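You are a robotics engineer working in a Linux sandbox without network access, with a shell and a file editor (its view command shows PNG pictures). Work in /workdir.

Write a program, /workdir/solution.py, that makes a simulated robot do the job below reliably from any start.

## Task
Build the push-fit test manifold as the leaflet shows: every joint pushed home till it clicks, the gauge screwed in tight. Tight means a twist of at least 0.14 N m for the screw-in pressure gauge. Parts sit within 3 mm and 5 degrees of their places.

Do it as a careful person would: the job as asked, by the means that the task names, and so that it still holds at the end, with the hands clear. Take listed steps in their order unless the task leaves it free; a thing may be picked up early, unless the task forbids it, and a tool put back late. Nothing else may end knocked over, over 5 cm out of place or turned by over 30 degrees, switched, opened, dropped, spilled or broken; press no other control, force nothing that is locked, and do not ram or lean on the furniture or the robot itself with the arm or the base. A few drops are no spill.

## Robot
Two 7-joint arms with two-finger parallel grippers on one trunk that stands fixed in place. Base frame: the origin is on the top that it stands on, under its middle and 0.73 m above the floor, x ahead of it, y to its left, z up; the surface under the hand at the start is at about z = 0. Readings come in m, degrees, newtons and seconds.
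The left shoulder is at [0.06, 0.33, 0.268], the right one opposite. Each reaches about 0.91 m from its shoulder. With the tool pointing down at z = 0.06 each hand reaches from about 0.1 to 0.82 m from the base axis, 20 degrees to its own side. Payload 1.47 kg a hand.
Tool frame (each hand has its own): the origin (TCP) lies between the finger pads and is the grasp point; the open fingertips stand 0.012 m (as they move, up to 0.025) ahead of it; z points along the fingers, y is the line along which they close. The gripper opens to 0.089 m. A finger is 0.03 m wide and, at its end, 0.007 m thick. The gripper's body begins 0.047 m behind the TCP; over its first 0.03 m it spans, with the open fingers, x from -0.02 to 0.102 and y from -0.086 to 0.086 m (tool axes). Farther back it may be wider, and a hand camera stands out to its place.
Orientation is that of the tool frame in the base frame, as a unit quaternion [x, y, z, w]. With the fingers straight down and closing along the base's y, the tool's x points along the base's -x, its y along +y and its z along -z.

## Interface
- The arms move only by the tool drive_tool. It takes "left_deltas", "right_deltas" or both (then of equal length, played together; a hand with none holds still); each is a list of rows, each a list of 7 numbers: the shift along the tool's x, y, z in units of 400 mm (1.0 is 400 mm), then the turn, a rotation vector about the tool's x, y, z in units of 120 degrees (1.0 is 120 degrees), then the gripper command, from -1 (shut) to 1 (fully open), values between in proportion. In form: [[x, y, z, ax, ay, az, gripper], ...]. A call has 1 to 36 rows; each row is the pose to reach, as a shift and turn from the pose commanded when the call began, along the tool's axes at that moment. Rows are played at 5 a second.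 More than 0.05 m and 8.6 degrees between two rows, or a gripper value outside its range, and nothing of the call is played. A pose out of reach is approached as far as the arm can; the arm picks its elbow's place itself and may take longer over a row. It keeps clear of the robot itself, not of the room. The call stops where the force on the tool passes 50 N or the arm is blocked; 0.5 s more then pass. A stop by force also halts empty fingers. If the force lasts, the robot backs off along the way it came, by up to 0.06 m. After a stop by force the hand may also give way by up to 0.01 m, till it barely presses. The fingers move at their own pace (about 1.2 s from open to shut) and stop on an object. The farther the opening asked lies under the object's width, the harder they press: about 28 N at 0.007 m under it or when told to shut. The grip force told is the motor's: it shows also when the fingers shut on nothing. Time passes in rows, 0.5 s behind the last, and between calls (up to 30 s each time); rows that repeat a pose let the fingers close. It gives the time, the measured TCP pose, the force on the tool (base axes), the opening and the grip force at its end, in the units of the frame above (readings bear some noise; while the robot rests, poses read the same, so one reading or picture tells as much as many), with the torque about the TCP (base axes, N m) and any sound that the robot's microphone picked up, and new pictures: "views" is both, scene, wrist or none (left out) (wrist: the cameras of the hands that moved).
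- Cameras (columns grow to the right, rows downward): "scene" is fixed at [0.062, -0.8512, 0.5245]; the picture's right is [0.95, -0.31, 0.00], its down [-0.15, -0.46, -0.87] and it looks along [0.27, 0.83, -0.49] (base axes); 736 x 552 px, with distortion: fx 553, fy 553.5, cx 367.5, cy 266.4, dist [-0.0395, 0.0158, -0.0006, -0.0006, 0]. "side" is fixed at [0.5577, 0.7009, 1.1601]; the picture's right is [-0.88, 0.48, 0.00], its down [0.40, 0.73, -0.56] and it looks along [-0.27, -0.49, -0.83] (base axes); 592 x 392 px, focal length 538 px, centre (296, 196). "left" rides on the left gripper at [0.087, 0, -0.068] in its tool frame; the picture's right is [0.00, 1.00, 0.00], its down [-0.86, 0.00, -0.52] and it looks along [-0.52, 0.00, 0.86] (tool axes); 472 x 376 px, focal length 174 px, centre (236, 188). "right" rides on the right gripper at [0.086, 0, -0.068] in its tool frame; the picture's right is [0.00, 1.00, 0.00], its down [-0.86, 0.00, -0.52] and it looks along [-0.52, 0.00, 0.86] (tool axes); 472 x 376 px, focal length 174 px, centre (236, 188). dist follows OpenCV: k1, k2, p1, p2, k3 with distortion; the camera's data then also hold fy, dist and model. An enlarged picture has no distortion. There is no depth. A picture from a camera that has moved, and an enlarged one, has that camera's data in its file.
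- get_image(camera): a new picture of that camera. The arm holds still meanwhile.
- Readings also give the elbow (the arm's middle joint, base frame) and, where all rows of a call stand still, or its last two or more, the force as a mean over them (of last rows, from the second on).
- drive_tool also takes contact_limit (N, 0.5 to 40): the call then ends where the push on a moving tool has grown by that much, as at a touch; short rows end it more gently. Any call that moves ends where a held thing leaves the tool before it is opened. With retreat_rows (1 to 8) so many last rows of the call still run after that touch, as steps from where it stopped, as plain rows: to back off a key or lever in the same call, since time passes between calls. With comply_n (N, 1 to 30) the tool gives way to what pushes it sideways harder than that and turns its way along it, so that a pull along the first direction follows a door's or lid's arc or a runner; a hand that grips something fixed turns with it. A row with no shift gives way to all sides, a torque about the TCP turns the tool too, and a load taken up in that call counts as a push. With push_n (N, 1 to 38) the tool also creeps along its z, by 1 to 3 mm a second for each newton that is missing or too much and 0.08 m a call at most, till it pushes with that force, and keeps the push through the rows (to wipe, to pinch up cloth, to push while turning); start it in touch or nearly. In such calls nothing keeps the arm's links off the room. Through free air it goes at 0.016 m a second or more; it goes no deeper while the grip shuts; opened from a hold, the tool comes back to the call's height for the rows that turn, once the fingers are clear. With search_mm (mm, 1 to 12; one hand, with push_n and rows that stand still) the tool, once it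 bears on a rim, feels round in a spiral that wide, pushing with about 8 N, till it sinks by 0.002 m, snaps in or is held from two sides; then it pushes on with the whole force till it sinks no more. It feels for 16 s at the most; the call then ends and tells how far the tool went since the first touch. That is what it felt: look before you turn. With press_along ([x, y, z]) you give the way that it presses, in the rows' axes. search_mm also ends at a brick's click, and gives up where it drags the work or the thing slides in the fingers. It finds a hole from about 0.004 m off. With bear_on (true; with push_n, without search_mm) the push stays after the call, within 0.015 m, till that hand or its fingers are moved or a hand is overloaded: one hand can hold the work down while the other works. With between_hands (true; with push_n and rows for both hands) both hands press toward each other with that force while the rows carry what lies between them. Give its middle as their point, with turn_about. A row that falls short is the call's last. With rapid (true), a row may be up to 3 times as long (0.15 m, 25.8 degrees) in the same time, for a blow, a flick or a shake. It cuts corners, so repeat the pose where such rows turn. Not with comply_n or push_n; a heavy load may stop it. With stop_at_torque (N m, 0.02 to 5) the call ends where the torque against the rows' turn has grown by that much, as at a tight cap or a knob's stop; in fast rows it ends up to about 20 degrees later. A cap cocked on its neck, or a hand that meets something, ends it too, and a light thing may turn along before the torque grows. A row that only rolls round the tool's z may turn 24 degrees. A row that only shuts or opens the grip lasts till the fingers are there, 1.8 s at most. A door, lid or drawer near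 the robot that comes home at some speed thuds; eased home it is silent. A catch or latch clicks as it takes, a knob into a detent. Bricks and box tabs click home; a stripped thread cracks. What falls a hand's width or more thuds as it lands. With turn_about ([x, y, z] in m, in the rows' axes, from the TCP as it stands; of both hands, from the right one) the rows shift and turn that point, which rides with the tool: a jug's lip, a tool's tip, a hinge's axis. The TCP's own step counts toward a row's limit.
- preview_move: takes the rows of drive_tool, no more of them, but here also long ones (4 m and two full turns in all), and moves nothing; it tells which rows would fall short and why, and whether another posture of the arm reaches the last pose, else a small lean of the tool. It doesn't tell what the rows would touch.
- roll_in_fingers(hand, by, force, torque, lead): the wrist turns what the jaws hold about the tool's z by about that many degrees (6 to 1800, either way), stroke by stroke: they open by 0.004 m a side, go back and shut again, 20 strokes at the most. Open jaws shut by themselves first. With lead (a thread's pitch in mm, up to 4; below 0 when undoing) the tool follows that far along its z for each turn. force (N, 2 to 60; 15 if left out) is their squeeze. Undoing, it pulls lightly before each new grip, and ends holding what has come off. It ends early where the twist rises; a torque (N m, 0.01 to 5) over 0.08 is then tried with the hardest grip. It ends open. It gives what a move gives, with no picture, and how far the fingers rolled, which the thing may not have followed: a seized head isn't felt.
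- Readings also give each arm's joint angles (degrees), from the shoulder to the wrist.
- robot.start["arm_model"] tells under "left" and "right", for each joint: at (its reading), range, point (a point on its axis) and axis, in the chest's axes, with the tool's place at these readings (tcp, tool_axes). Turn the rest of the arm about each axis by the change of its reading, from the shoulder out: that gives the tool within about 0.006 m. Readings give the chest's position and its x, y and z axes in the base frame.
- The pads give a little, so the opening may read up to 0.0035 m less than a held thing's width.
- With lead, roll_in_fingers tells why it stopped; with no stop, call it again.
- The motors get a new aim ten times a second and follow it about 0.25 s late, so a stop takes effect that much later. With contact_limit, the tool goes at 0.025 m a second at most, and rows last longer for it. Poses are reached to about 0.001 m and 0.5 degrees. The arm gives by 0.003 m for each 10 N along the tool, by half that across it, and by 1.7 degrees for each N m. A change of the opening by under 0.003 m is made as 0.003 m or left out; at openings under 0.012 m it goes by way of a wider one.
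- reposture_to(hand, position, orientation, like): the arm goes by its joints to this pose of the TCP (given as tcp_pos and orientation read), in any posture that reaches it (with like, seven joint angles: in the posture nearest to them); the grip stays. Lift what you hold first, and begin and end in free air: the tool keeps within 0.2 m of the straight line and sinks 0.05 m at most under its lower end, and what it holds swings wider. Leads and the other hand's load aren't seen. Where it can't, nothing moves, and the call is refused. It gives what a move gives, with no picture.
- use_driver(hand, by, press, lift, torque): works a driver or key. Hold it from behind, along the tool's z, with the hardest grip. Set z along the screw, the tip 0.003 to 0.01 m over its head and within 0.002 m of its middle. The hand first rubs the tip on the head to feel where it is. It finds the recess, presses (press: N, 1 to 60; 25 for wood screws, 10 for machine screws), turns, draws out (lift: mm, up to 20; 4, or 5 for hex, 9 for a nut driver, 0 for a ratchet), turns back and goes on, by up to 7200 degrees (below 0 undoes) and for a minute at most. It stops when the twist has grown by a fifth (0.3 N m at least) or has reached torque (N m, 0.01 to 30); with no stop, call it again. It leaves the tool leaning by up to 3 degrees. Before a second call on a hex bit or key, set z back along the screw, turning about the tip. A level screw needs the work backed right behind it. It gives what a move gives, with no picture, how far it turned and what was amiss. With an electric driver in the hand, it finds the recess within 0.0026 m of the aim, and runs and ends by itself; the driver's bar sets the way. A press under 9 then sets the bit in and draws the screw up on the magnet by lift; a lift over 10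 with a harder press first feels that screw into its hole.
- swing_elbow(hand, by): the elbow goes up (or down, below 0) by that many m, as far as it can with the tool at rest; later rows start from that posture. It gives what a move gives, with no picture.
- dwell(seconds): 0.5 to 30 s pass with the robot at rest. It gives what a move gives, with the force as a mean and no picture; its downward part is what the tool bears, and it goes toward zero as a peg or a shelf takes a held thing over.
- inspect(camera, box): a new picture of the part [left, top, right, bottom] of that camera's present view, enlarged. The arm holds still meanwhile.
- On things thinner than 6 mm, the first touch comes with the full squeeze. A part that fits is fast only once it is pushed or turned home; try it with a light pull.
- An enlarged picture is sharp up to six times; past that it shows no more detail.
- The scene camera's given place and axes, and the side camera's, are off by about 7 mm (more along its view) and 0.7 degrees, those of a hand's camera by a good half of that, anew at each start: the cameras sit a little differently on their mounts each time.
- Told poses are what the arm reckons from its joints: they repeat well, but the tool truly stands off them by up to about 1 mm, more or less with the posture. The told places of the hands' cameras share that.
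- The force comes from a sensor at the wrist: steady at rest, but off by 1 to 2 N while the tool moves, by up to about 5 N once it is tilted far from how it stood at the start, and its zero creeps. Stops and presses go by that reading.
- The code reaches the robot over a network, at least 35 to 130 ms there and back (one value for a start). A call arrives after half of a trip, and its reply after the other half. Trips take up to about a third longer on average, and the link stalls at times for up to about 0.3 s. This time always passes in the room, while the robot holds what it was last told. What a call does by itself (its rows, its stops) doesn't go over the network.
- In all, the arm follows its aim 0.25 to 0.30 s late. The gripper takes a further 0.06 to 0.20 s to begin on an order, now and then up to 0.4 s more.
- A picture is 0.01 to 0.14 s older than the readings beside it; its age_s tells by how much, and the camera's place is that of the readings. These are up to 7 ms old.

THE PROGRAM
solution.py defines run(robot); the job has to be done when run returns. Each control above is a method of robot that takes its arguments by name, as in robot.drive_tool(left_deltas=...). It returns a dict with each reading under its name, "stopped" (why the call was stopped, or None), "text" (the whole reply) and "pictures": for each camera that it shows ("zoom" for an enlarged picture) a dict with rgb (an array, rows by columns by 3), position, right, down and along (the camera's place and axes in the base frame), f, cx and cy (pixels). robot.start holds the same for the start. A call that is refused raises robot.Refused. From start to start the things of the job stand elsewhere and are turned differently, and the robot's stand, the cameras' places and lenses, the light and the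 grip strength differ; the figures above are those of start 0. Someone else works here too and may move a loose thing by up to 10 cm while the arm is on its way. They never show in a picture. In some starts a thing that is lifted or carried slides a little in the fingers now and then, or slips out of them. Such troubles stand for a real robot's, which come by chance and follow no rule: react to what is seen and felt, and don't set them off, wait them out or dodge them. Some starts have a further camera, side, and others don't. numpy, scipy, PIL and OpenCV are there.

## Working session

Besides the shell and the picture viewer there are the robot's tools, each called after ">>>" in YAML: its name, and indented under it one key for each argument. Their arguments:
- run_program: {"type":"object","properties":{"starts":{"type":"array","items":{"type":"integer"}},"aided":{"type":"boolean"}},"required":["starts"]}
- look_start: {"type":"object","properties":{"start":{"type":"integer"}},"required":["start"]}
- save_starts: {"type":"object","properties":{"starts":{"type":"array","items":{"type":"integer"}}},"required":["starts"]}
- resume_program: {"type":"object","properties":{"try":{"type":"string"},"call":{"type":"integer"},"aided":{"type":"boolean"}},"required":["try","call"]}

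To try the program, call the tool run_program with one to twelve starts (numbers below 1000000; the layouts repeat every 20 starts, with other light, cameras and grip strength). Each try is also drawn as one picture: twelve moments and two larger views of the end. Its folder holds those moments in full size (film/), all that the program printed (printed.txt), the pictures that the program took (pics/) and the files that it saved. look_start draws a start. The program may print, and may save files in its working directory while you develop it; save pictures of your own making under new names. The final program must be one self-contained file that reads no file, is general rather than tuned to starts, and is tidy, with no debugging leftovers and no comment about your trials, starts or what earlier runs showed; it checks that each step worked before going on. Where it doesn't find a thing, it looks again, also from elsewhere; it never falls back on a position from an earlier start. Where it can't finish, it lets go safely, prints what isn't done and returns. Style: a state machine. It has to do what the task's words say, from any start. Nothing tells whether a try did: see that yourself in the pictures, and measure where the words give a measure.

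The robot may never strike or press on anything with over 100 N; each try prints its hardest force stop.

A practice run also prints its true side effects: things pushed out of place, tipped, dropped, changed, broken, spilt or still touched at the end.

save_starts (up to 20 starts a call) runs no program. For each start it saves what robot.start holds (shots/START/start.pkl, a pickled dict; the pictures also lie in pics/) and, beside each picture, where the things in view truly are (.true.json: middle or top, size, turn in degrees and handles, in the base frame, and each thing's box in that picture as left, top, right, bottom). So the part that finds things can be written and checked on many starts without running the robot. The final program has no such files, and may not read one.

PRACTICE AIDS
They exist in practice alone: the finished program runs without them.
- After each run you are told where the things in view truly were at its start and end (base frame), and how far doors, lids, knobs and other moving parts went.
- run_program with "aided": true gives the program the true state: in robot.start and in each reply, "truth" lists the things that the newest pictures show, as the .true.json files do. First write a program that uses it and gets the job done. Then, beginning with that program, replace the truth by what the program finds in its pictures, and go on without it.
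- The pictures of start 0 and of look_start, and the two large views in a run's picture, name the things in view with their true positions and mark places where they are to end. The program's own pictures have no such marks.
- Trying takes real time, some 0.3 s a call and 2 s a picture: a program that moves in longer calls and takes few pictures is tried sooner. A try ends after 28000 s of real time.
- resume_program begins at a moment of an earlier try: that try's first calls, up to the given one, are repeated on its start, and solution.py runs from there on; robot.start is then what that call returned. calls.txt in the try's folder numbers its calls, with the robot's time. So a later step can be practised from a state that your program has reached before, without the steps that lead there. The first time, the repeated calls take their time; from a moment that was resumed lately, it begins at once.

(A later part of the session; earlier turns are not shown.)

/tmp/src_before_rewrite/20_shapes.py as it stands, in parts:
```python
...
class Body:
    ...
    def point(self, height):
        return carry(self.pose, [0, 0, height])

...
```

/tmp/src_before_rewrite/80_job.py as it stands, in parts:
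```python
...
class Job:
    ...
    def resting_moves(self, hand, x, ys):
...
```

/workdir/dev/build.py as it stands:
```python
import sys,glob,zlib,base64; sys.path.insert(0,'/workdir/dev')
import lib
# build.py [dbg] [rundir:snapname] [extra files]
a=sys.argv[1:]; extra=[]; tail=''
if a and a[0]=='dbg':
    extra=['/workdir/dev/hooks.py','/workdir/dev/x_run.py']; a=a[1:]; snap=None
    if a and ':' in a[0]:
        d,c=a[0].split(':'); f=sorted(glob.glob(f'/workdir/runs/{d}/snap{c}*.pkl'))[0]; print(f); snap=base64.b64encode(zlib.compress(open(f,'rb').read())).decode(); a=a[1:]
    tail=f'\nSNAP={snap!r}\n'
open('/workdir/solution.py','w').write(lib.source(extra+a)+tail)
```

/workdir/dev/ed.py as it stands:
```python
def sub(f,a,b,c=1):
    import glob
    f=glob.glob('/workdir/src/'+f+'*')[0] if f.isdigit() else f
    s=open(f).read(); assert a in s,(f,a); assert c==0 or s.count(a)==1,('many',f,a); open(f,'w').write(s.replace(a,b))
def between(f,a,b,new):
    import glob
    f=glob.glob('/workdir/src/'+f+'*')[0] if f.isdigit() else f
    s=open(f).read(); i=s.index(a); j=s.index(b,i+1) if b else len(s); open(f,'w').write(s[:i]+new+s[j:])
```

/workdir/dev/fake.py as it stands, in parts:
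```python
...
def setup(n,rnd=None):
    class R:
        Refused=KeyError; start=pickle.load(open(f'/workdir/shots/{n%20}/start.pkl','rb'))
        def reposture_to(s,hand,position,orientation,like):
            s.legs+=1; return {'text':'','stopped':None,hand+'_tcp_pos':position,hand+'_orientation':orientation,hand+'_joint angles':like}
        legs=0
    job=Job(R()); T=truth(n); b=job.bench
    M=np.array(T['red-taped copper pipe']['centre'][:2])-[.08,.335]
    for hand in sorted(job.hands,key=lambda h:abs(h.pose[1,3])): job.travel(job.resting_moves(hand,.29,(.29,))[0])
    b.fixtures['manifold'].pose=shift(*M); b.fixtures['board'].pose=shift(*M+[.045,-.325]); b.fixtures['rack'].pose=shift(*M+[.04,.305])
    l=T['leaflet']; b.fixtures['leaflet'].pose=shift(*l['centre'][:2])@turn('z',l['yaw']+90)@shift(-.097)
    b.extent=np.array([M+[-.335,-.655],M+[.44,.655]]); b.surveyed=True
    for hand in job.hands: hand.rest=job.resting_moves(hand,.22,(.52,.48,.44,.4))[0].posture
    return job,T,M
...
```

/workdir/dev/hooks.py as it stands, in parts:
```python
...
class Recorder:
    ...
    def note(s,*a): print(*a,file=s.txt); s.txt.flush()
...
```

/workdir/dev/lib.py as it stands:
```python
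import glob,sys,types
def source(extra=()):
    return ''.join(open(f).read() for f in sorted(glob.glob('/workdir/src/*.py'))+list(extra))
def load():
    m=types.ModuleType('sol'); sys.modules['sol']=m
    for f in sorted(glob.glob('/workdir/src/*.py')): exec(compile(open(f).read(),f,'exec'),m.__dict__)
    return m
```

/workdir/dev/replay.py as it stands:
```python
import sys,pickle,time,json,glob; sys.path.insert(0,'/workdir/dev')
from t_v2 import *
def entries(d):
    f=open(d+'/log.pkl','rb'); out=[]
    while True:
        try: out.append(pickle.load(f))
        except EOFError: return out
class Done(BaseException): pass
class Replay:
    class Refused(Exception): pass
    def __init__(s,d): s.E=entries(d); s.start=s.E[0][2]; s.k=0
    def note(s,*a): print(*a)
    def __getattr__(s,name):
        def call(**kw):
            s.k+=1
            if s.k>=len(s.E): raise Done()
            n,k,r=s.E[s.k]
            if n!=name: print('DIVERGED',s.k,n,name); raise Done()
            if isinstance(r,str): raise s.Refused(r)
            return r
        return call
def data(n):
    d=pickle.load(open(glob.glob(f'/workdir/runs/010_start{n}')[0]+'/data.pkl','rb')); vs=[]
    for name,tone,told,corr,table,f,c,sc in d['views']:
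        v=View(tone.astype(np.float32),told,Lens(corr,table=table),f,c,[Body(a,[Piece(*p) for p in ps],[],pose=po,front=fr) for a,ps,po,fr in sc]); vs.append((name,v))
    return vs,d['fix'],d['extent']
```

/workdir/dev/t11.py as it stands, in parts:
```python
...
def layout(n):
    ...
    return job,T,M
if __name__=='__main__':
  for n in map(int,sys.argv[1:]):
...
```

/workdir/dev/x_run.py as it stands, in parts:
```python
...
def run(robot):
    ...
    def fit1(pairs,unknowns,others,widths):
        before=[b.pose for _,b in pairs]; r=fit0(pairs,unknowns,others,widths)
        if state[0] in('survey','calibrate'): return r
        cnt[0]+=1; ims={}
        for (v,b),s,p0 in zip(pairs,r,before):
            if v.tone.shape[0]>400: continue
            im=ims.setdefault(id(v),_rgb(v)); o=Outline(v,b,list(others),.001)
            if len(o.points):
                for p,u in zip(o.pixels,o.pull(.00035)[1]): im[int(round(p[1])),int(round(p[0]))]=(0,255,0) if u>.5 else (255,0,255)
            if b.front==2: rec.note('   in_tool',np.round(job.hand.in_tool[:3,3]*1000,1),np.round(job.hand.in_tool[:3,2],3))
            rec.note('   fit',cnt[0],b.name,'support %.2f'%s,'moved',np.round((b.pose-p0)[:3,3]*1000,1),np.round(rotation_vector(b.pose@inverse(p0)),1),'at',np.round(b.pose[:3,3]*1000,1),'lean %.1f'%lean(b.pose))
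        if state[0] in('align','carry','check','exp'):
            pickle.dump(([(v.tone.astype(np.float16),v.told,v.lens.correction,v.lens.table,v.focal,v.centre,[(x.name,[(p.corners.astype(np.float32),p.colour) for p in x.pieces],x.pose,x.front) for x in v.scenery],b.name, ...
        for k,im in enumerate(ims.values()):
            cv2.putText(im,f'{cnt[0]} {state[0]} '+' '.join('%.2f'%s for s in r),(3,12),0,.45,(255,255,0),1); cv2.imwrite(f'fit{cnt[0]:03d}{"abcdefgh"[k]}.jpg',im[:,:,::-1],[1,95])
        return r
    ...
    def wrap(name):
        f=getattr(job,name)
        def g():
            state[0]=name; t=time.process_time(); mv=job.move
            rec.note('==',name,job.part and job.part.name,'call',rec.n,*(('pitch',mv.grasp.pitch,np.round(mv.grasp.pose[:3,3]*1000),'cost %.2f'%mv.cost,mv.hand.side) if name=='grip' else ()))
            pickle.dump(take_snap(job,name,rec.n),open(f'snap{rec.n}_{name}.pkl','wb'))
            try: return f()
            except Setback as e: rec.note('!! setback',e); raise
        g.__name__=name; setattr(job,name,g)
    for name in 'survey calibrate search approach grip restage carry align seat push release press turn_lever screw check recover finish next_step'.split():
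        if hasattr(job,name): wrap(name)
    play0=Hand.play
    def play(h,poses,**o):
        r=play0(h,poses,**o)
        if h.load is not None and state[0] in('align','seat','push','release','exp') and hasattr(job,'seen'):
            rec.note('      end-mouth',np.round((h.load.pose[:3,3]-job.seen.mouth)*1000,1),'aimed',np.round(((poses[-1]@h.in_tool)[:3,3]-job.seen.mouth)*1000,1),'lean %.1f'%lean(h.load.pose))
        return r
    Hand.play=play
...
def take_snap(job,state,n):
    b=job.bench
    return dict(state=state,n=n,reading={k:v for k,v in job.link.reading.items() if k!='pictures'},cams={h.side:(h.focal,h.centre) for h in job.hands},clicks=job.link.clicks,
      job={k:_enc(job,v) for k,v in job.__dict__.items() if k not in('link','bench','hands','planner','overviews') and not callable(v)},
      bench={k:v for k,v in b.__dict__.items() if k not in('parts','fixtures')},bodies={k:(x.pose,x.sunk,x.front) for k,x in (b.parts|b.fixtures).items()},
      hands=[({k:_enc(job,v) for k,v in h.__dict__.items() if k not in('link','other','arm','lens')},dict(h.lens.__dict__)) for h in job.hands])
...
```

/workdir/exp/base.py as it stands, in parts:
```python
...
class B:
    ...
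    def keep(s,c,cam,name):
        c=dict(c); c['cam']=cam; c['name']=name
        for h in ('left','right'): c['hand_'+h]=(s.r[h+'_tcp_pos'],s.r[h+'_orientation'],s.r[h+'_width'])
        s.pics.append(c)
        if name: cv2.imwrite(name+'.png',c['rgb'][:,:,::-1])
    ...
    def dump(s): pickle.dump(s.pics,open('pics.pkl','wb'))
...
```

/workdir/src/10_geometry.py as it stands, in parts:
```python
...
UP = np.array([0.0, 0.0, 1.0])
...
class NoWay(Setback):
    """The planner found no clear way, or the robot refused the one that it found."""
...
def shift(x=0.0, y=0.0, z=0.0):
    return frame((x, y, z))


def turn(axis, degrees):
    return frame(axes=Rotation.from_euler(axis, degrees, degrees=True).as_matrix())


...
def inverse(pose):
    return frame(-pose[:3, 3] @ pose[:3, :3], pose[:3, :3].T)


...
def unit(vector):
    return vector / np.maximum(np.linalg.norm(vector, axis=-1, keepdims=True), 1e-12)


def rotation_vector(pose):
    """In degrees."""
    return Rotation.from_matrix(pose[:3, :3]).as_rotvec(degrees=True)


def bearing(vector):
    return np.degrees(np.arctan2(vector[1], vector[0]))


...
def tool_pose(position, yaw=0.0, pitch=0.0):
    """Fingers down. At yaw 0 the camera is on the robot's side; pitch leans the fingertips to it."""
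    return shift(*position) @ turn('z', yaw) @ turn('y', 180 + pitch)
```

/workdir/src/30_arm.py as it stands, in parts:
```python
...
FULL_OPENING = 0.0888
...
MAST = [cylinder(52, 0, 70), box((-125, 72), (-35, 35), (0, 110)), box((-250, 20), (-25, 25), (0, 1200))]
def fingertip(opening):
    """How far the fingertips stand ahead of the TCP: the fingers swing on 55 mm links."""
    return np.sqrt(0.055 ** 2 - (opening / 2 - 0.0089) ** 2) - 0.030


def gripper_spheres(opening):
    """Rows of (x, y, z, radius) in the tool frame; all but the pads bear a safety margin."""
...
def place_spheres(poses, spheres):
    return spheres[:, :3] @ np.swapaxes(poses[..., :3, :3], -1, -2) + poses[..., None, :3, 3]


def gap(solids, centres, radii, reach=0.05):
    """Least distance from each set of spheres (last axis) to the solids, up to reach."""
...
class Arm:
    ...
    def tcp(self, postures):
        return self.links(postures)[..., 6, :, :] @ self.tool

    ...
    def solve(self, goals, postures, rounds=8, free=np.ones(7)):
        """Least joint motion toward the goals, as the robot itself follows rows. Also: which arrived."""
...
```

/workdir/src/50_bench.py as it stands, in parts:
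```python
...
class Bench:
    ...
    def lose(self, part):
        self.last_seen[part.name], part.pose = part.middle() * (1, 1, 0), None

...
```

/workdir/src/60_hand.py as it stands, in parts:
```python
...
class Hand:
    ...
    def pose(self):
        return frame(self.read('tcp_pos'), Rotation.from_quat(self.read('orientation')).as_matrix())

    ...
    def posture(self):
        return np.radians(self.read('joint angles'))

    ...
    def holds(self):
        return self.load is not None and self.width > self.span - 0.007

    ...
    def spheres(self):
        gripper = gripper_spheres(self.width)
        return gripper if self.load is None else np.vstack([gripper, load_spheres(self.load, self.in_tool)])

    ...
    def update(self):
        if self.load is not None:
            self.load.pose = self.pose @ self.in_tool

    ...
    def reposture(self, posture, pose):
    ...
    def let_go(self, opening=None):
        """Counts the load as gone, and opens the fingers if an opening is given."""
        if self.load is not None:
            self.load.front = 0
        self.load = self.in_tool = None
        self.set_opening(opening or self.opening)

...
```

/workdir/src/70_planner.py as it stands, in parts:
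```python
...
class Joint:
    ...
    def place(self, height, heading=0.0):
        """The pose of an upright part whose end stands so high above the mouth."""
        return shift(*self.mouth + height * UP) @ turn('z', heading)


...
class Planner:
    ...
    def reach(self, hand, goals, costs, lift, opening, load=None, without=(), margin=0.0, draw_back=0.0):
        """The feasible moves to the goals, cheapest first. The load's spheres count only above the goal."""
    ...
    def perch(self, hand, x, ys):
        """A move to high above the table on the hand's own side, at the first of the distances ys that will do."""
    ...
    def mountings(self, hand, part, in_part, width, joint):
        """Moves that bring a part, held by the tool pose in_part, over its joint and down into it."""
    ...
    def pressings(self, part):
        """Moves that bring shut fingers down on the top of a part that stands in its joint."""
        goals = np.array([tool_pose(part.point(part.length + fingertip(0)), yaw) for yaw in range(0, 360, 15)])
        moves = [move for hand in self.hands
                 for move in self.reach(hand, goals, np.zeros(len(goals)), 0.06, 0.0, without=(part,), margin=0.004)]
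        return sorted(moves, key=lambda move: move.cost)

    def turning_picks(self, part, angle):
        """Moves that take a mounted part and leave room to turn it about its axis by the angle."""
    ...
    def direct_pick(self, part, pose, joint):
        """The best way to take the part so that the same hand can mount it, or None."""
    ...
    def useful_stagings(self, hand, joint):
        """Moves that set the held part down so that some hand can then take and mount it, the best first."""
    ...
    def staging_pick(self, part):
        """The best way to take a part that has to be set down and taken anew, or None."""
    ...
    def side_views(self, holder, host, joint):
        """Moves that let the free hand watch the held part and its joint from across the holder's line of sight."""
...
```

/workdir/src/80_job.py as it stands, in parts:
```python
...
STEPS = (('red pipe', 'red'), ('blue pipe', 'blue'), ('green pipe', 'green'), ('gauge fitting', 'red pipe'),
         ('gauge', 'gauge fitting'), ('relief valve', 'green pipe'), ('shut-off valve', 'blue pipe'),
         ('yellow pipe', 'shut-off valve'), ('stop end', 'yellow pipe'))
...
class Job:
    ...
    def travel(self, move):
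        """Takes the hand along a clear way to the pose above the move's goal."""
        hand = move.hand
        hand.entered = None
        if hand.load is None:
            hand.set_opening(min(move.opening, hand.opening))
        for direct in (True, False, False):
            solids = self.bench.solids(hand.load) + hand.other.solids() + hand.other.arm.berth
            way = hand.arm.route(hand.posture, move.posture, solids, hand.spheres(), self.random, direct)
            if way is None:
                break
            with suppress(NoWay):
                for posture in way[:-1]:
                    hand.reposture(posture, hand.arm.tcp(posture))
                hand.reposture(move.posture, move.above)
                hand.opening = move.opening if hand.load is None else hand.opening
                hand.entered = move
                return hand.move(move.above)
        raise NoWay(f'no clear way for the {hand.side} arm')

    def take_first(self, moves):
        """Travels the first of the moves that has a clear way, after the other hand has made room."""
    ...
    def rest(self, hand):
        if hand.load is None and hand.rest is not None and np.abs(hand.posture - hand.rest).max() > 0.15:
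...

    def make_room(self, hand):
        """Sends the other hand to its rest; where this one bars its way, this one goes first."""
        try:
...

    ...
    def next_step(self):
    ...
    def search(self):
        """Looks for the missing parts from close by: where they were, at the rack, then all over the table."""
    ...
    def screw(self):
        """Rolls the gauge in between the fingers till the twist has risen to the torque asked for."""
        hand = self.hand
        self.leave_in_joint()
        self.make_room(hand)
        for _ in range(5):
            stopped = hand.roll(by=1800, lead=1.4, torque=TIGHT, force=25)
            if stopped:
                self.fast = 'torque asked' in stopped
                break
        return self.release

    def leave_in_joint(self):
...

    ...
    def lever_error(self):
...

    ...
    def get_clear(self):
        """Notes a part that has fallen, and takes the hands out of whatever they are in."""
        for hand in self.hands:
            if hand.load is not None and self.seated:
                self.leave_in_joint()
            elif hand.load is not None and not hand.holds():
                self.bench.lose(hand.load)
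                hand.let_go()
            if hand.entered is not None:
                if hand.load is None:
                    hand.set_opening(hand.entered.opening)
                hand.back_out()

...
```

```bash
cd /workdir && python - <<'EOF'
import sys; sys.path.insert(0,'dev')
from ed import *
sub('80','''        self.leave_in_joint()
        self.make_room(hand)
''','''        with suppress(NoWay):
            self.rest(hand.other)
        self.leave_in_joint()
''')
sub('80','''            if hand.load is not None and self.seated:
                self.leave_in_joint()
            elif hand.load is not None and not hand.holds():
                self.bench.lose(hand.load)
                hand.let_go()
''','''            fallen = hand.load is not None and not hand.holds()
            if hand.load is not None and self.seated or fallen and np.linalg.norm(self.part.point(0) - self.joint.mouth) < 0.025:
                self.leave_in_joint()
            elif fallen:
                self.bench.lose(hand.load)
                hand.let_go()
''')
sub('dev/fake.py','''        legs=0
''','''        def drive_tool(s,**kw): 
            side='left' if 'left_deltas' in kw else 'right'
            return {'text':'','stopped':None,side+'_width':(kw[side+'_deltas'][-1][6]+1)/2*.0888}
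        legs=0
''')
sub('dev/fake.py',"job.travel(job.resting_moves(hand,.29,(.29,))[0])","job.travel(job.planner.perch(hand,.29,(.29,)))")
sub('dev/fake.py',"job.resting_moves(hand,.22,(.52,.48,.44,.4))[0].posture","job.planner.perch(hand,.22,(.52,.48,.44,.4)).posture")
between('dev/t11.py',"if __name__=='__main__':",None,'''def teleport(job,h,pose,w):
    q,_=h.arm.solve(pose[None],h.posture[None],8); job.link.robot.reposture_to; r=job.link.reading
    r[h.side+'_tcp_pos']=pose[:3,3]; r[h.side+'_orientation']=Rotation.from_matrix(pose[:3,:3]).as_quat(); r[h.side+'_joint angles']=np.degrees(q[0]); r[h.side+'_width']=w; h.aim=pose; h.opening=w; h.update()
def pick(job,p,j,out):
    pl=job.planner
    for _ in range(8):
        mv=pl.direct_pick(p,p.pose,j); st=mv is None; mv=mv or pl.staging_pick(p)
        if mv is None: raise NoWay('NONE')
        try: job.take_first([mv]); break
        except NoWay: out.append('x')
    else: raise NoWay('NOROUTE')
    h=mv.hand; out.append(f'{"STAGE " if st else ""}{h.side[0]}{mv.grasp.pitch} {mv.cost:.1f}')
    h.load,h.in_tool,h.span=p,inverse(mv.goal)@p.pose,mv.grasp.width
    if p.name=='yellow pipe' and mv.grasp.pitch is not None and (h.in_tool@mv.grasp.pose)[2,2]*0+(mv.grasp.pose@h.in_tool)[2,2]<0: h.in_tool=h.in_tool@shift(z=p.length)@turn('x',180); out.append('FLIP')
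    teleport(job,h,mv.above,h.span)
    return h,st
if __name__=='__main__':
  for n in map(int,sys.argv[1:]):
    job,T,M=layout(n); b=job.bench; pl=job.planner; outs=[]; t0=time.time()
    for name,host in STEPS:
        job.next_step(); p,j=job.part,job.joint; out=[name[:3]]
        try:
            for _ in range(3):
                h,st=pick(job,p,j,out)
                if not st: break
                mv=job.take_first(pl.useful_stagings(h,j)); p.pose=mv.goal@h.in_tool; h.let_go(mv.opening)
            mv=job.take_first(pl.mountings(h,p,inverse(h.in_tool),h.span,j)); hd=bearing(p.pose[:3,0])
            try: job.take_first(pl.side_views(h,job.host,j))
            except NoWay: out.append('NOWATCH')
            job.hand=h; job.leave_in_joint(); teleport(job,h,mv.goal@shift(z=-.05),mv.opening)
            if pl.barred: out.append(f'b{len(pl.barred)}')
            if name=='shut-off valve':
                e=job.lever_error(); out.append('err%.0f'%e)
                for k in range(4):
                    if abs(e)<1: break
                    for share in (1,.5,.25):
                        ms=pl.turning_picks(p,share*e)
                        if ms: break
                    job.take_first(ms); out.append(f't{share}'); p.pose=p.pose@turn('z',share*e); e=job.lever_error()
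            if name!='gauge': job.take_first(pl.pressings(p))
        except NoWay as e: out.append('FAIL '+str(e)); [h.let_go() for h in job.hands]
        p.pose=j.place(-j.depth,180.); b.mounted.append(name); outs.append(' '.join(out))
    print(n,' | '.join(outs),round(time.time()-t0),flush=True)
''')
EOF
(python dev/t11.py 0 1 2 3 4 5 6 7 8 9 > /tmp/a.txt 2>&1 &  python dev/t11.py 10 11 12 13 14 15 16 17 18 19 > /tmp/b.txt 2>&1; wait); cat /tmp/a.txt /tmp/b.txt
```

```text
0 red r15 1.3 | blu r-15 0.9 | gre r15 1.0 | gau l-75 1.1 | gau l0 0.4 | rel r-45 1.4 | shu r-45 1.7 err-60 t1 | yel l-75 1.3 | sto FAIL NONE 36
1 red l0 1.0 | blu r0 0.6 | gre r-15 1.0 | gau l-90 1.2 | gau r0 0.9 | rel r-75 1.8 | shu l-75 2.7 err-90 t1 | yel l-45 1.3 | sto l0 0.5 28
2 red r15 1.2 | blu r0 0.5 | gre r-15 1.0 | gau l-90 1.2 | gau r0 1.2 | rel r-45 1.1 | shu r-45 1.6 err-60 t1 | yel r-60 1.6 | sto l-30 1.5 28
3 red r15 1.2 | blu r0 0.5 | gre r-30 1.6 b1 | gau FAIL NONE | gau l0 0.4 | rel x STAGE l105 1.0 l-45 0.9 b1 | shu STAGE r-120 1.1 r-45 1.8 err-60 t1 | yel l-60 1.8 | sto r-15 1.0 51
4 red r15 1.2 | blu r0 0.5 | gre r-30 1.6 | gau r-45 1.2 | gau l0 0.6 | rel r-90 1.4 | shu r-45 1.9 err-75 t1 | yel l-45 1.4 | sto l0 1.2 31
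5 red l0 1.0 | blu r0 0.6 | gre r-15 1.0 | gau r-75 1.7 | gau r0 0.6 | rel l-45 0.7 | shu r-60 2.0 err-45 t1 | yel STAGE r90 0.8 r-45 1.2 | sto r-15 0.9 37
6 red r15 1.2 | blu r0 0.5 | gre r-30 1.6 b1 | gau x r-75 1.8 b1 | gau l0 0.4 | rel l-45 1.0 | shu r-45 2.2 err-45 t1 | yel x x FAIL NONE | sto r45 2.8 30
7 red r0 0.9 | blu r0 0.5 | gre r-15 1.1 | gau r-75 1.1 | gau r0 0.6 | rel r-45 0.8 | shu l-45 2.4 err-75 t1 | yel l-45 0.9 | sto l-30 1.4 b1 33
8 red r15 1.3 | blu r-15 0.9 | gre r15 1.0 | gau r75 1.3 | gau l0 0.4 | rel STAGE lNone 1.2 l-45 0.7 | shu l-90 3.1 err-105 t1 | yel l-75 1.5 | sto r0 0.7 41
9 red l0 1.0 | blu r0 0.7 | gre r-15 1.0 | gau STAGE r135 1.3 r-45 0.9 | gau STAGE l-45 0.7 l0 0.5 | rel l-60 1.0 | shu l-45 2.0 err-60 t1 | yel l-45 1.1 | sto l0 0.7 38
10 red l0 1.1 | blu l-15 1.1 b2 | gre r30 1.3 | gau r-45 0.8 | gau l0 0.7 | rel l-45 0.8 | shu r-60 2.1 FAIL no way to get a hand there | yel l-45 1.9 | sto l0 0.7 41
11 red r15 1.2 | blu r0 0.5 | gre r-30 1.5 | gau l-60 0.7 | gau l0 0.4 | rel FAIL NONE | shu l-75 2.6 err-105 t1 | yel l-45 1.5 | sto x l15 1.5 b1 27
12 red r30 1.4 | blu r15 0.9 | gre r30 1.6 | gau l-90 1.8 | gau STAGE l-45 0.6 l0 0.8 | rel l-45 1.0 | shu l-90 2.8 err-150 t0.5 t1 | yel l-75 3.2 | sto l-30 1.5 48
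13 red l0 1.0 | blu l15 1.0 | gre r15 1.0 | gau STAGE rNone 1.4 r-45 0.7 | gau r0 2.2 | rel l-60 1.0 FAIL no way to get a hand there | shu l-60 2.2 err-60 t1 | yel r-45 0.9 FLIP | sto l0 0.6 33
14 red r15 1.2 | blu r0 0.5 | gre r15 1.1 | gau l-45 0.7 | gau STAGE l30 0.4 l0 0.5 | rel r-90 1.6 | shu l-75 2.7 err-120 t1 | yel l-45 1.8 | sto l-15 0.9 32
15 red l0 1.1 | blu l15 1.1 | gre r30 1.3 | gau STAGE l-120 1.1 l-45 0.6 | gau r0 0.6 | rel r-45 1.2 | shu r-60 2.0 FAIL no way to get a hand there | yel l-75 1.1 FLIP | sto r-30 2.3 36
16 red r15 1.2 | blu r0 0.5 | gre r-30 1.5 | gau l-90 1.8 | gau l0 0.6 | rel STAGE l-90 0.4 l-45 1.6 b1 | shu r-45 1.7 err-75 t1 | yel l60 1.7 | sto l-15 1.1 30
17 red l0 1.1 | blu l15 1.1 | gre r30 1.3 | gau l-60 0.9 | gau l0 0.5 | rel l-45 0.6 | shu l-75 3.8 err-135 t1 | yel l-75 1.0 FLIP | sto r0 0.8 37
18 red r0 1.3 | blu r0 0.8 | gre r-30 1.5 | gau r-45 1.1 b1 | gau STAGE l-15 0.3 l0 0.3 | rel r-45 1.6 | shu l-75 1.8 err-105 t1 | yel r-60 1.0 FLIP | sto l15 1.3 44
19 red l0 1.0 | blu l-15 1.0 | gre r15 1.0 | gau r-45 0.8 | gau r0 0.7 | rel r75 1.3 | shu r-45 2.4 err-45 t1 | yel STAGE lNone 1.1 l-75 0.9 FLIP | sto l0 0.6 30
```

```bash
cd /workdir && cat dev/t22.py; cat dev/t25.py; grep -h REFUSED runs/*/log.txt | cut -c1-260 | sort | uniq -c
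```

```text
from t11 import *
n=int(sys.argv[1]); target=sys.argv[2]
job,T,M=layout(n); b=job.bench; pl=job.planner
def report(p):
    ch=pl.clear_grasps(p,p.pose,pl.grasps[p.name]); print('choices',len(ch),sorted({str(c[1].pitch) for c in ch}))
    for h in job.hands:
        if not ch: break
        G=np.array([c[2] for c in ch]); q,i=h.arm.postures_for(G); cl=h.arm.clearance(q,pl.obstacles(h,p),gripper_spheres(ch[0][3])) if len(q) else np.zeros(0)
        print(h.side,'ik',len(q),'clear',(cl>0).sum(),'best',cl.max() if len(cl) else None,'moves',len(pl.picks(p,p.pose,pl.grasps[p.name],lambda *a:0,[h])))
p=b.parts[target]; print('M',M,'mid',p.middle(),'axis',p.pose[:3,2],'x',p.pose[:3,0]); report(p)
for name,host in STEPS:
    job.next_step()
    if name==target: report(p); break
    job.part.pose=job.joint.place(-job.joint.depth,180.); b.mounted.append(name)
from replay import *
rows=[]
for d in sys.argv[1:]:
    E=entries(d); st=E[0][2]; last=st; arms={k:Arm(st,k) for k in('left','right')}
    for i,(n,k,r) in enumerate(E[1:],1):
        if n=='reposture_to':
            s=k['hand']; o='left' if s=='right' else 'right'; a,b=arms[s],arms[o]; ok=not isinstance(r,str)
            q=np.radians(r[s+'_joint angles'] if ok else k['like']); g=gripper_spheres(last[s+'_width']); hc=place_spheres(a.tcp(q),g); c,rad=a.spheres(q); A=np.vstack([hc,c]); RA=np.r_[g[:,3],rad]
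            c2,r2=b.spheres(np.radians(last[o+'_joint angles'])); g2=gripper_spheres(last[o+'_width']); c2=np.vstack([c2,place_spheres(b.tcp(np.radians(last[o+'_joint angles'])),g2)]); r2=np.r_[r2,g2[:,3]]
            D=np.linalg.norm(A[:,None]-c2,axis=-1)-RA[:,None]-r2; cs=[gap([x],A[:,None],RA[:,None],.2) for x in b.column]
            rows.append((ok,d[-10:],i,np.round([x.min()*1000 for x in cs]+[D.min()*1000,gap(MAST,A,RA,.2)*1000,gap(a.column,hc,g[:,3],.2)*1000]).astype(int).tolist(),np.round(np.r_[g,np.c_[c*0,rad]][cs[2].argmin()]*1000).astype(int).tolist(),round(np.abs(np.degrees(q)-k['like']).max())))
        if not isinstance(r,str) and 'left_width' in r: last=r
for name,f in (('col',lambda r:min(r[3][:4])),('arm',lambda r:r[3][4]),('mast',lambda r:r[3][5]),('own',lambda r:r[3][6])):
    print(name); [print('  ',*r[1:]) for r in sorted([r for r in rows if r[0]],key=f)[:5]]
print('refused'); [print('  ',*r[1:]) for r in list({str(r[3]):r for r in rows if not r[0]}.values())[:12]]
print('like off',sorted([r[5] for r in rows if r[0]])[-12:])
     40 reposture_to REFUSED it found no way there; nothing moved
```

```bash
cd /workdir && python dev/t25.py $(ls -d runs/01[3-7]_start*) 2>&1 | cut -c1-170; sed -i 's/,lambda \*a:0,\[h\])))/,lambda *a:0)))/' dev/t22.py; for a in "0 stop end" "3 gauge fitting" "6 yellow pipe" "11 relief valve"; do python dev/t22.py ${a%% *} "${a#* }" | cut -c1-200; done
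```

```text
Traceback (most recent call last):
  File "/workdir/dev/t25.py", line 4, in <module>
    E=entries(d); st=E[0][2]; last=st; arms={k:Arm(st,k) for k in('left','right')}
  File "/workdir/dev/replay.py", line 4, in entries
    f=open(d+'/log.pkl','rb'); out=[]
FileNotFoundError: [Errno 2] No such file or directory: 'runs/016_start77/log.pkl'
M [0.265 0.05 ] mid [ 0.091 -0.231  0.016] axis [0.0009 0.0032 1.    ] x [ 1.      0.0063 -0.001 ]
choices 10 ['-30']
right ik 11 clear 7 best 0.0037546674720942974 moves 1
left ik 49 clear 0 best -0.004140906035900116 moves 1
choices 10 ['-30']
right ik 11 clear 2 best 0.0037354598753154278 moves 0
left ik 49 clear 0 best -0.004140906035900116 moves 0
M [0.215 0.   ] mid [ 0.159 -0.278  0.013] axis [0.2264 0.9618 0.1542] x [ 0.4436  0.0391 -0.8954]
choices 7 ['-45', '-60', '-75', '60', '75', 'None']
right ik 7 clear 0 best -0.0016005639918148518 moves 0
left ik 25 clear 0 best -0.004998326301574707 moves 0
choices 7 ['-45', '-60', '-75', '60', '75', 'None']
right ik 7 clear 0 best -0.0016005639918148518 moves 0
left ik 25 clear 0 best -0.004998326301574707 moves 0
M [0.215 0.   ] mid [0.147 0.009 0.008] axis [0.0575 0.9983 0.    ] x [ 0.  0. -1.]
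choices 14 ['-105', '-120', '-45', '-60', '-75', '-90', '105', '120', '135', '60', '75', '90', 'None']
right ik 40 clear 9 best 0.006517633330076933 moves 64
left ik 43 clear 9 best 0.006517633330076933 moves 64
choices 5 ['-105', '-120', '105', '120', '135']
right ik 4 clear 4 best 0.0010861679911613464 moves 4
left ik 16 clear 3 best 0.0014386381953954697 moves 4
M [0.215 0.   ] mid [ 0.035 -0.164  0.012] axis [-0.319   0.9464 -0.0501] x [ 0.0092 -0.0497 -0.9987]
choices 16 ['-105', '-60', '-75', '-90', '105', '75', '90', 'None']
right ik 16 clear 1 best 0.0004646177403628826 moves 5
left ik 54 clear 1 best 0.0004646177403628826 moves 5
choices 16 ['-105', '-60', '-75', '-90', '105', '75', '90', 'None']
right ik 16 clear 0 best -0.0028980416245758533 moves 0
left ik 54 clear 0 best -0.0008702990598976612 moves 0
```

```bash
cd /workdir && python dev/t25.py $(ls runs/01[3-7]_start*/log.pkl | xargs -n1 dirname) 2>&1 | cut -c1-170; cat dev/viz.py | head -30
```

```text
col
   15_start71 50 [184, 74, 22, 193, 74, 39, 200] [94, 0, -82, 27] 1
   14_start63 50 [138, 67, 24, 146, 82, 47, 200] [0, -78, -61, 11] 2
   15_start76 84 [200, 92, 24, 197, 102, 72, 200] [0, 77, -61, 11] 2
   14_start63 39 [159, 82, 25, 172, 114, 56, 200] [94, 0, -82, 27] 2
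   14_start60 47 [148, 69, 26, 155, 83, 42, 200] [0, 78, -61, 11] 2
arm
   17_start64 87 [200, 200, 200, 200, 24, 200, 200] [-12, 48, 9, 4] 2
   17_start70 50 [200, 200, 200, 200, 25, 183, 200] [-12, 48, 8, 4] 1
   17_start62 190 [200, 200, 200, 200, 37, 200, 200] [-12, 23, 21, 4] 5
   15_start76 36 [200, 111, 41, 189, 45, 52, 200] [94, 0, -82, 27] 4
   15_start77 46 [173, 88, 44, 191, 48, 44, 200] [0, 78, -61, 11] 1
mast
   15_start79 39 [200, 175, 130, 200, 126, 20, 200] [0, -77, -61, 11] 6
   14_start64 57 [200, 137, 93, 200, 120, 21, 200] [0, -77, -61, 11] 8
   17_start64 124 [200, 200, 200, 200, 180, 24, 52] [-12, 48, 9, 4] 3
   14_start63 43 [200, 148, 104, 200, 135, 27, 200] [0, -78, -61, 11] 5
   15_start71 54 [200, 144, 100, 200, 129, 27, 200] [0, -78, -61, 11] 6
own
   17_start69 148 [200, 200, 200, 200, 465, 200, 22] [-12, 27, 20, 4] 2
   17_start62 53 [200, 200, 200, 200, 182, 96, 26] [-12, 48, 9, 4] 0
   17_start64 53 [200, 200, 200, 200, 245, 192, 28] [-12, 48, 9, 4] 2
   17_start70 69 [200, 200, 200, 200, 422, 200, 48] [-12, 21, 21, 4] 0
   17_start62 220 [200, 200, 200, 200, 241, 151, 49] [-12, 23, 21, 4] 2
refused
   14_start60 60 [125, 75, 24, 131, 99, 76, 200] [94, 0, -82, 27] 0
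   14_start62 50 [167, 78, 22, 158, 64, 46, 200] [-43, 0, -103, 29] 0
   14_start62 55 [159, 83, 28, 156, 63, 45, 200] [-43, 0, -103, 29] 0
   15_start68 47 [162, 75, 19, 177, 95, 69, 200] [94, 0, -82, 27] 0
   15_start68 52 [166, 74, 18, 161, 97, 78, 200] [94, 0, -82, 27] 0
   15_start68 57 [149, 78, 23, 150, 99, 90, 200] [94, 0, -82, 27] 0
   15_start68 62 [134, 79, 23, 142, 99, 77, 200] [94, 0, -82, 27] 0
   15_start75 58 [179, 77, 21, 189, 98, 96, 200] [94, 0, -82, 27] 0
   15_start75 63 [161, 79, 23, 173, 99, 72, 200] [94, 0, -82, 27] 0
   15_start75 68 [171, 77, 22, 167, 100, 79, 200] [94, 0, -82, 27] 0
   15_start75 73 [179, 77, 21, 189, 98, 176, 200] [94, 0, -82, 27] 0
   15_start76 42 [200, 80, 23, 168, 52, 59, 200] [0, 77, -61, 11] 0
like off [10, 11, 11, 12, 12, 12, 12, 12, 13, 14, 14, 19]
import numpy as np,cv2
def rgb_of(view):
    t=view.tone; g=t[...,2]-(t[...,0]+t[...,1])/3
    return np.clip(np.exp(np.dstack([g+t[...,0],g,g+t[...,1]]))-8,0,255).astype(np.uint8)
def overlay(S,view,bodies,others=(),scale=1,text=None):
    im=cv2.resize(rgb_of(view),None,fx=scale,fy=scale,interpolation=cv2.INTER_LINEAR)
    for b in bodies:
        o=S.Outline(view,b,list(others),0.001)
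        if not len(o.points): continue
        sure=o.pull(0.00035)[1]
        for p,s in zip(o.pixels,sure):
            q=np.round((p+.5)*scale-.5).astype(int)
            im[q[1],q[0]]=(0,255,0) if s>.5 else (255,0,255)
            if scale>=2: im[q[1]:q[1]+2,q[0]:q[0]+2]=im[q[1],q[0]]
    if text: cv2.putText(im,text,(3,12),0,0.4,(255,255,0),1)
    return im
def save(path,ims,n):
    h=max(i.shape[0] for i in ims); w=max(i.shape[1] for i in ims)
    ims=[np.pad(i,((0,h-i.shape[0]),(0,w-i.shape[1]),(0,0))) for i in ims]
    while len(ims)%n: ims.append(ims[0]*0)
    cv2.imwrite(path,np.vstack([np.hstack(ims[i:i+n]) for i in range(0,len(ims),n)])[:,:,::-1])
PAL=np.array([(40,70,120),(255,255,255),(140,140,140),(0,0,0),(200,160,90),(255,110,40),(150,150,0),(255,0,0),(0,255,0),(0,0,255),(255,255,0),(90,0,90)],np.uint8)
def classes(view): return PAL[view.shares()[:12].argmax(0)]
```

```bash
cd /workdir && cat > dev/x_keep.py <<'EOF'

def experiment(job,rec):
    R,L=job.hands; out=[]
    job.rest(L); job.rest(R)
    cases=[(L,(0.24,-0.20,0.10),y,p,(0.06,-0.33)) for y,p in((35,45),(215,-45),(35,0),(215,0),(125,0))]
    cases+=[(L,(0.26,-0.20,0.25),y,p,(0.06,-0.33)) for y,p in((35,45),(35,0))]
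    cases+=[(L,(0.2,-0.0,0.14),y,p,(0.0,0.0)) for y,p in((0,45),(0,0),(90,0))]
    cases+=[(R,(0.26,-0.27,0.10),y,p,(0.06,-0.33)) for y,p in((15,45),(195,-45),(15,0),(105,0))]
    for h,pos,yaw,pitch,to in cases:
        g=tool_pose(pos,yaw,pitch)
        try: job.take_first(job.planner.reach(h,g[None],[0],0,0.04,margin=0.01))
        except NoWay as e: rec.note('skip',pos,yaw,pitch); continue
        d=unit(np.r_[np.array(to)-pos[:2],0]); poses=[shift(*d*0.005*k)@h.aim for k in range(1,37)]
        back=inverse(h.aim); rows=[[*((back@p)[:3,3]/.4).tolist(),0,0,0,2*h.opening/FULL_OPENING-1] for p in poses]
        r=rec.robot.preview_move(**{h.side+'_deltas':rows})
        q=h.posture[None]; G=gripper_spheres(.04); gs=[]
        for p in poses:
            q,_=h.arm.solve(p[None],q,4); c,rad=h.arm.spheres(q[0]); hc=place_spheres(p,G); A=np.vstack([hc,c[6:]]); RA=np.r_[G[:,3],rad[6:]]
            gs.append([round(1000*float(gap([x],A,RA,.2))) for x in R.arm.column[1:3]]+[round(1000*float(gap(MAST,A,RA,.2))),round(np.degrees(q[0,3]))])
        rec.note('CASE',h.side,pos,yaw,pitch,'|',r['text'][:420].replace('\n',' / ')); out.append((h.side,pos,yaw,pitch,r['text'],gs))
    pickle.dump(out,open('keep.pkl','wb'))
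EOF
python - <<'EOF'
import sys; sys.path.insert(0,'dev')
from ed import *
sub('dev/x_run.py',"mv=job.move\n","mv=job.hand and job.hand.entered\n")
sub('dev/x_run.py',"'survey calibrate search approach grip restage carry align seat push release press turn_lever screw check recover finish next_step'","'survey calibrate search approach grip set_down carry align seat push release press twist screw check recover give_up finish next_step'")
sub('dev/x_run.py',"state[0] in('align','seat','push','release','exp') and hasattr(job,'seen')","state[0] in('align','seat','push','exp') and job.seen")
sub('dev/x_run.py',"if state[0] in('align','carry','check','exp'):","if state[0] in('align','carry','check','exp','grip','approach') and False:")
sub('dev/x_run.py',"'planner','overviews')","'planner','overviews','view')")
EOF
python dev/build.py dbg 017_start62:32_next dev/x_keep.py
```

```text
/workdir/runs/017_start62/snap32_next_step.pkl
```

>>> resume_program:
  try: "017_start62"
  call: 32

```text
start 62: the program ran to its end; ended at 130 s after 50 calls; force stops 0; side effects: none; picture: runs/021_start62/film.png
truly, at the start (base frame, m): red-taped copper pipe middle [0.345, 0.335, 0.07], turned -90.0 degrees; blue-taped copper pipe middle [0.345, 0.275, 0.043], turned -90.0 degrees; green-taped copper pipe middle [0.265, 0.335, 0.055], turned -90.0 degrees; push-fit gauge fitting middle [0.353, -0.096, 0.013], turned 163.0 degrees; screw-in pressure gauge middle [0.369, -0.359, 0.027], turned 166.0 degrees; push-fit relief valve middle [0.425, -0.417, 0.012], turned 54.0 degrees; push-fit shut-off valve middle [0.376, 0.026, 0.011], turned -177.0 degrees; yellow-taped copper pipe middle [0.183, 0.168, 0.008], turned 142.0 degrees; push-fit stop end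 middle [0.174, -0.248, 0.016], turned -56.0 degrees; leaflet middle [0.57, 0.015, 0.133], turned -89.0 degrees
truly, at the end (base frame, m): red-taped copper pipe middle [0.345, 0.335, 0.07], turned -90.0 degrees; blue-taped copper pipe middle [0.345, 0.275, 0.043], turned -90.0 degrees; green-taped copper pipe middle [0.265, 0.335, 0.055], turned -90.0 degrees; push-fit gauge fitting middle [0.353, -0.096, 0.013], turned 163.0 degrees; screw-in pressure gauge middle [0.369, -0.359, 0.027], turned 166.0 degrees; push-fit relief valve middle [0.425, -0.417, 0.012], turned 54.0 degrees; push-fit shut-off valve middle [0.376, 0.026, 0.011], turned -177.0 degrees; yellow-taped copper pipe middle [0.183, 0.168, 0.008], turned 142.0 degrees; push-fit stop end middle [0.174, -0.248, 0.016], turned -56.0 degrees; leaflet middle [0.57, 0.015, 0.133], turned -89.0 degrees
clock 129.4 cpu 3
```

```bash
cd /workdir && grep -E 'CASE|skip|REFUSED|!!' runs/021_start62/log.txt | cut -c1-480
```

```text
CASE left (0.24, -0.2, 0.1) 35 45 | left hand would fall short: row 16, 17, 18, 19, 20, 21, 22, 23, 24, 25, 26, 27, 28, 29, 30, 31, 32, 33, 34, 35, 36 (row 16: the arm would meet the other arm; short by 0.004 m and 0.0 degrees; no clear posture reaches the last pose from here)
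CASE left (0.24, -0.2, 0.1) 215 -45 | left hand would fall short: row 24, 25, 26, 27, 28, 29, 30, 31, 32, 33, 34, 35, 36 (row 24: the arm would meet the robot's body; short by 0.003 m and 0.0 degrees; no clear posture reaches the last pose from here)
skip (0.24, -0.2, 0.1) 35 0
CASE left (0.24, -0.2, 0.1) 215 0 | left hand would fall short: row 11, 12, 13, 14, 15, 16, 17, 18, 19, 20, 21, 22, 23, 24, 25, 26, 27, 28, 29, 30, 31, 32, 33, 34, 35, 36 (row 11: the arm would meet the other arm; short by 0.007 m and 0.0 degrees; no clear posture reaches the last pose from here)
CASE left (0.24, -0.2, 0.1) 125 0 | left hand would fall short: row 8, 9, 10, 11, 12, 13, 14, 15, 16, 17, 18, 19, 20, 21, 22, 23, 24, 25, 26, 27, 28, 29, 30, 31, 32, 33, 34, 35, 36 (row 8: the arm would meet the other arm; short by 0.008 m and 0.0 degrees; no clear posture reaches the last pose from here)
CASE left (0.26, -0.2, 0.25) 35 45 | left hand would fall short: row 16, 17, 18, 19, 20, 21, 22, 23, 24, 25, 26, 27, 28, 29, 30, 31, 32, 33, 34, 35, 36 (row 16: the arm would meet the other arm; short by 0.003 m and 0.0 degrees; no clear posture reaches the last pose from here)
skip (0.26, -0.2, 0.25) 35 0
CASE left (0.2, -0.0, 0.14) 0 45 | every row is in reach
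CASE left (0.2, -0.0, 0.14) 0 0 | left hand would fall short: row 22, 23, 24, 25, 26, 27, 28, 29, 30, 31, 32, 33, 34, 35, 36 (row 22: the arm would meet the robot's body; short by 0.006 m and 0.0 degrees; no clear posture reaches the last pose from here)
CASE left (0.2, -0.0, 0.14) 90 0 | left hand would fall short: row 28, 29, 30, 31, 32, 33, 34, 35, 36 (row 28: the arm would meet the robot's body; short by 0.007 m and 0.0 degrees; no clear posture reaches the last pose from here)
CASE right (0.26, -0.27, 0.1) 15 45 | right hand would fall short: row 22, 23, 24, 25, 26, 27, 28, 29, 30, 31, 32, 33, 34, 35, 36 (row 22: the arm would meet the robot's body; short by 0.007 m and 0.0 degrees; no clear posture reaches the last pose from here)
reposture_to REFUSED it found no way there; nothing moved
CASE right (0.26, -0.27, 0.1) 195 -45 | right hand would fall short: row 22, 23, 24, 25, 26, 27, 28, 29, 30, 31, 32, 33, 34, 35, 36 (row 22: the arm would meet the robot's body; short by 0.006 m and 0.0 degrees; no clear posture reaches the last pose from here)
skip (0.26, -0.27, 0.1) 15 0
CASE right (0.26, -0.27, 0.1) 105 0 | right hand would fall short: row 15, 16, 17, 18, 19, 20, 21, 22, 23, 24, 25, 26, 27, 28, 29, 30, 31, 32, 33, 34, 35, 36 (row 15: the arm would meet the robot's body; short by 0.008 m and 0.0 degrees; no clear posture reaches the last pose from here)
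```

```bash
cd /workdir && python - <<'EOF'
import pickle,re
for s,pos,yaw,pitch,t,gs in pickle.load(open('runs/021_start62/keep.pkl','rb')):
    m=re.search(r'\(row (\d+): (.*?);',t); k=int(m[1])-2 if m else 35
    print(s,pos,yaw,pitch,'last ok [low col, shoulder, mast, elbow]',gs[k],m and m[2])
EOF
```

```text
left (0.24, -0.2, 0.1) 35 45 last ok [low col, shoulder, mast, elbow] [63, 17, 142, 107] the arm would meet the other arm
left (0.24, -0.2, 0.1) 215 -45 last ok [low col, shoulder, mast, elbow] [32, 25, 117, 105] the arm would meet the robot's body
left (0.24, -0.2, 0.1) 215 0 last ok [low col, shoulder, mast, elbow] [48, 5, 72, 101] the arm would meet the other arm
left (0.24, -0.2, 0.1) 125 0 last ok [low col, shoulder, mast, elbow] [59, 33, 79, 102] the arm would meet the other arm
left (0.26, -0.2, 0.25) 35 45 last ok [low col, shoulder, mast, elbow] [97, 44, 143, 101] the arm would meet the other arm
left (0.2, -0.0, 0.14) 0 45 last ok [low col, shoulder, mast, elbow] [200, 160, -35, 147] None
left (0.2, -0.0, 0.14) 0 0 last ok [low col, shoulder, mast, elbow] [200, 161, -46, 152] the arm would meet the robot's body
left (0.2, -0.0, 0.14) 90 0 last ok [low col, shoulder, mast, elbow] [159, 115, -31, 152] the arm would meet the robot's body
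right (0.26, -0.27, 0.1) 15 45 last ok [low col, shoulder, mast, elbow] [23, -26, 200, 142] the arm would meet the robot's body
right (0.26, -0.27, 0.1) 195 -45 last ok [low col, shoulder, mast, elbow] [28, 22, 200, 162] the arm would meet the robot's body
right (0.26, -0.27, 0.1) 105 0 last ok [low col, shoulder, mast, elbow] [11, -15, 200, 164] the arm would meet the robot's body
```

```bash
cd /workdir && cat > dev/x_keep.py <<'EOF'

def experiment(job,rec):
    import re
    R,L=job.hands; out=[]
    job.rest(L); job.rest(R)
    C=np.array([0.06,-0.33,0]); q0=R.rest.copy(); rec.note('rest',np.degrees(q0),R.arm.axes[:2],R.arm.points[:4])
    def probe(h,az,z,pitch):
        d=turn('z',az)[:3,0]
        poses=[tool_pose(C+d*r+UP*z,az,pitch)@shift(z=-fingertip(0)) for r in np.arange(0.19,0.05,-0.004)][:35]
        back=inverse(h.aim); rows=[[*((back@p)[:3,3]/.4).tolist(),*(rotation_vector(back@p)/120).tolist(),-1] for p in poses]
        t=rec.robot.preview_move(**{h.side+'_deltas':rows})['text']
        m=re.search(r'\(row (\d+): (.*?);',t)
        return (int(190-4*(int(m[1])-2)),m[2][-4:]) if m else None
    for dj in (0,-45,-90):
        q=q0.copy(); q[0]+=np.radians(dj); p=R.arm.tcp(q)
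        try: R.reposture(q,p)
        except Setback as e: rec.note('no',dj); continue
        rec.note('J',np.round(np.degrees(R.posture)),'tcp bearing',bearing(R.pose[:3,3]-C))
        for az in (45,70):
            d=turn('z',az)[:3,0]; g=tool_pose(C+d*.2+UP*.33,az,70)
            try: job.travel(job.planner.reach(L,g[None],[0],0,0.0,margin=0.0)[0])
            except (NoWay,IndexError) as e: rec.note('skip',az); continue
            rec.note('CASE',dj,az,[(z,probe(L,az,z/1000,70)) for z in range(100,480,35)])
EOF
python dev/build.py dbg 017_start62:32_next dev/x_keep.py
```

```text
/workdir/runs/017_start62/snap32_next_step.pkl
```

>>> resume_program:
  try: "017_start62"
  call: 32

```text
start 62: the program ran to its end; ended at 99 s after 89 calls; force stops 0; side effects: none; picture: runs/022_start62/film.png
truly, at the start (base frame, m): red-taped copper pipe middle [0.345, 0.335, 0.07], turned -90.0 degrees; blue-taped copper pipe middle [0.345, 0.275, 0.043], turned -90.0 degrees; green-taped copper pipe middle [0.265, 0.335, 0.055], turned -90.0 degrees; push-fit gauge fitting middle [0.353, -0.096, 0.013], turned 163.0 degrees; screw-in pressure gauge middle [0.369, -0.359, 0.027], turned 166.0 degrees; push-fit relief valve middle [0.425, -0.417, 0.012], turned 54.0 degrees; push-fit shut-off valve middle [0.376, 0.026, 0.011], turned -177.0 degrees; yellow-taped copper pipe middle [0.183, 0.168, 0.008], turned 142.0 degrees; push-fit stop end middle [0.174, -0.248, 0.016], turned -56.0 degrees; leaflet middle [0.57, 0.015, 0.133], turned -89.0 degrees
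truly, at the end (base frame, m): red-taped copper pipe middle [0.345, 0.335, 0.07], turned -90.0 degrees; blue-taped copper pipe middle [0.345, 0.275, 0.043], turned -90.0 degrees; green-taped copper pipe middle [0.265, 0.335, 0.055], turned -90.0 degrees; push-fit gauge fitting middle [0.353, -0.096, 0.013], turned 163.0 degrees; screw-in pressure gauge middle [0.369, -0.359, 0.027], turned 166.0 degrees; push-fit relief valve middle [0.425, -0.417, 0.012], turned 54.0 degrees; push-fit shut-off valve middle [0.376, 0.026, 0.011], turned -177.0 degrees; yellow-taped copper pipe middle [0.183, 0.168, 0.008], turned 142.0 degrees; push-fit stop end middle [0.174, -0.248, 0.016], turned -56.0 degrees
clock 97.2 cpu 2
```

```bash
cd /workdir && grep -A3 -E '^rest' runs/022_start62/log.txt | cut -c1-200; grep -E 'CASE|skip|REFUSED|!!|^J|^no' runs/022_start62/log.txt | tr -d "'(" | cut -c1-330
```

```text
rest [-42.6268 -29.469   -0.     109.3399  -6.9797 112.4374 150.3781] [[ 0.      0.      1.    ]
 [-0.7413  0.6712  0.    ]] [[ 0.0601 -0.3301  0.2679]
 [ 0.0601 -0.3301  0.2679]
 [-0.0045 -0.4014  0.5447]
J [-44. -29.   0. 109.  -7. 112. 150.] tcp bearing -49.978921272738205
CASE 0 45 [100, 74, body)), 135, 86,  arm)), 170, 90,  arm)), 205, 118,  arm)), 240, 142,  arm)), 275, 146,  arm)), 310, 142,  arm)), 345, 130,  arm)), 380, 110,  arm)), 415, 90,  arm)), 450, None)]
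CASE 0 70 [100, 66, body)), 135, 74,  arm)), 170, 90,  arm)), 205, 90,  arm)), 240, 126,  arm)), 275, 142,  arm)), 310, 146,  arm)), 345, 146,  arm)), 380, 134,  arm)), 415, 118,  arm)), 450, None)]
J [-89. -29.   1. 109.  -7. 112. 150.] tcp bearing -94.79615698472935
CASE -45 45 [100, 74, body)), 135, 74, body)), 170, 70,  arm)), 205, 94,  arm)), 240, 102,  arm)), 275, 110,  arm)), 310, 150,  arm)), 345, 158,  arm)), 380, 146,  arm)), 415, 126,  arm)), 450, 106,  arm))]
CASE -45 70 [100, 66, body)), 135, 66, body)), 170, 74,  arm)), 205, 82,  arm)), 240, 86,  arm)), 275, 82,  arm)), 310, 134,  arm)), 345, 142,  arm)), 380, 130,  arm)), 415, 138,  arm)), 450, 174,  arm))]
J [-130.  -30.   -2.  110.   -8.  112.  152.] tcp bearing -139.91674078684528
CASE -90 45 [100, 74, body)), 135, 74, body)), 170, 74,  arm)), 205, 70,  arm)), 240, 70,  arm)), 275, 82,  arm)), 310, 98,  arm)), 345, 118,  arm)), 380, 138,  arm)), 415, 150,  arm)), 450, 166,  arm))]
CASE -90 70 [100, 70, body)), 135, 66, body)), 170, 74,  arm)), 205, 70,  arm)), 240, 78,  arm)), 275, 78,  arm)), 310, 102,  arm)), 345, 118,  arm)), 380, 134,  arm)), 415, 138,  arm)), 450, 142,  arm))]
```

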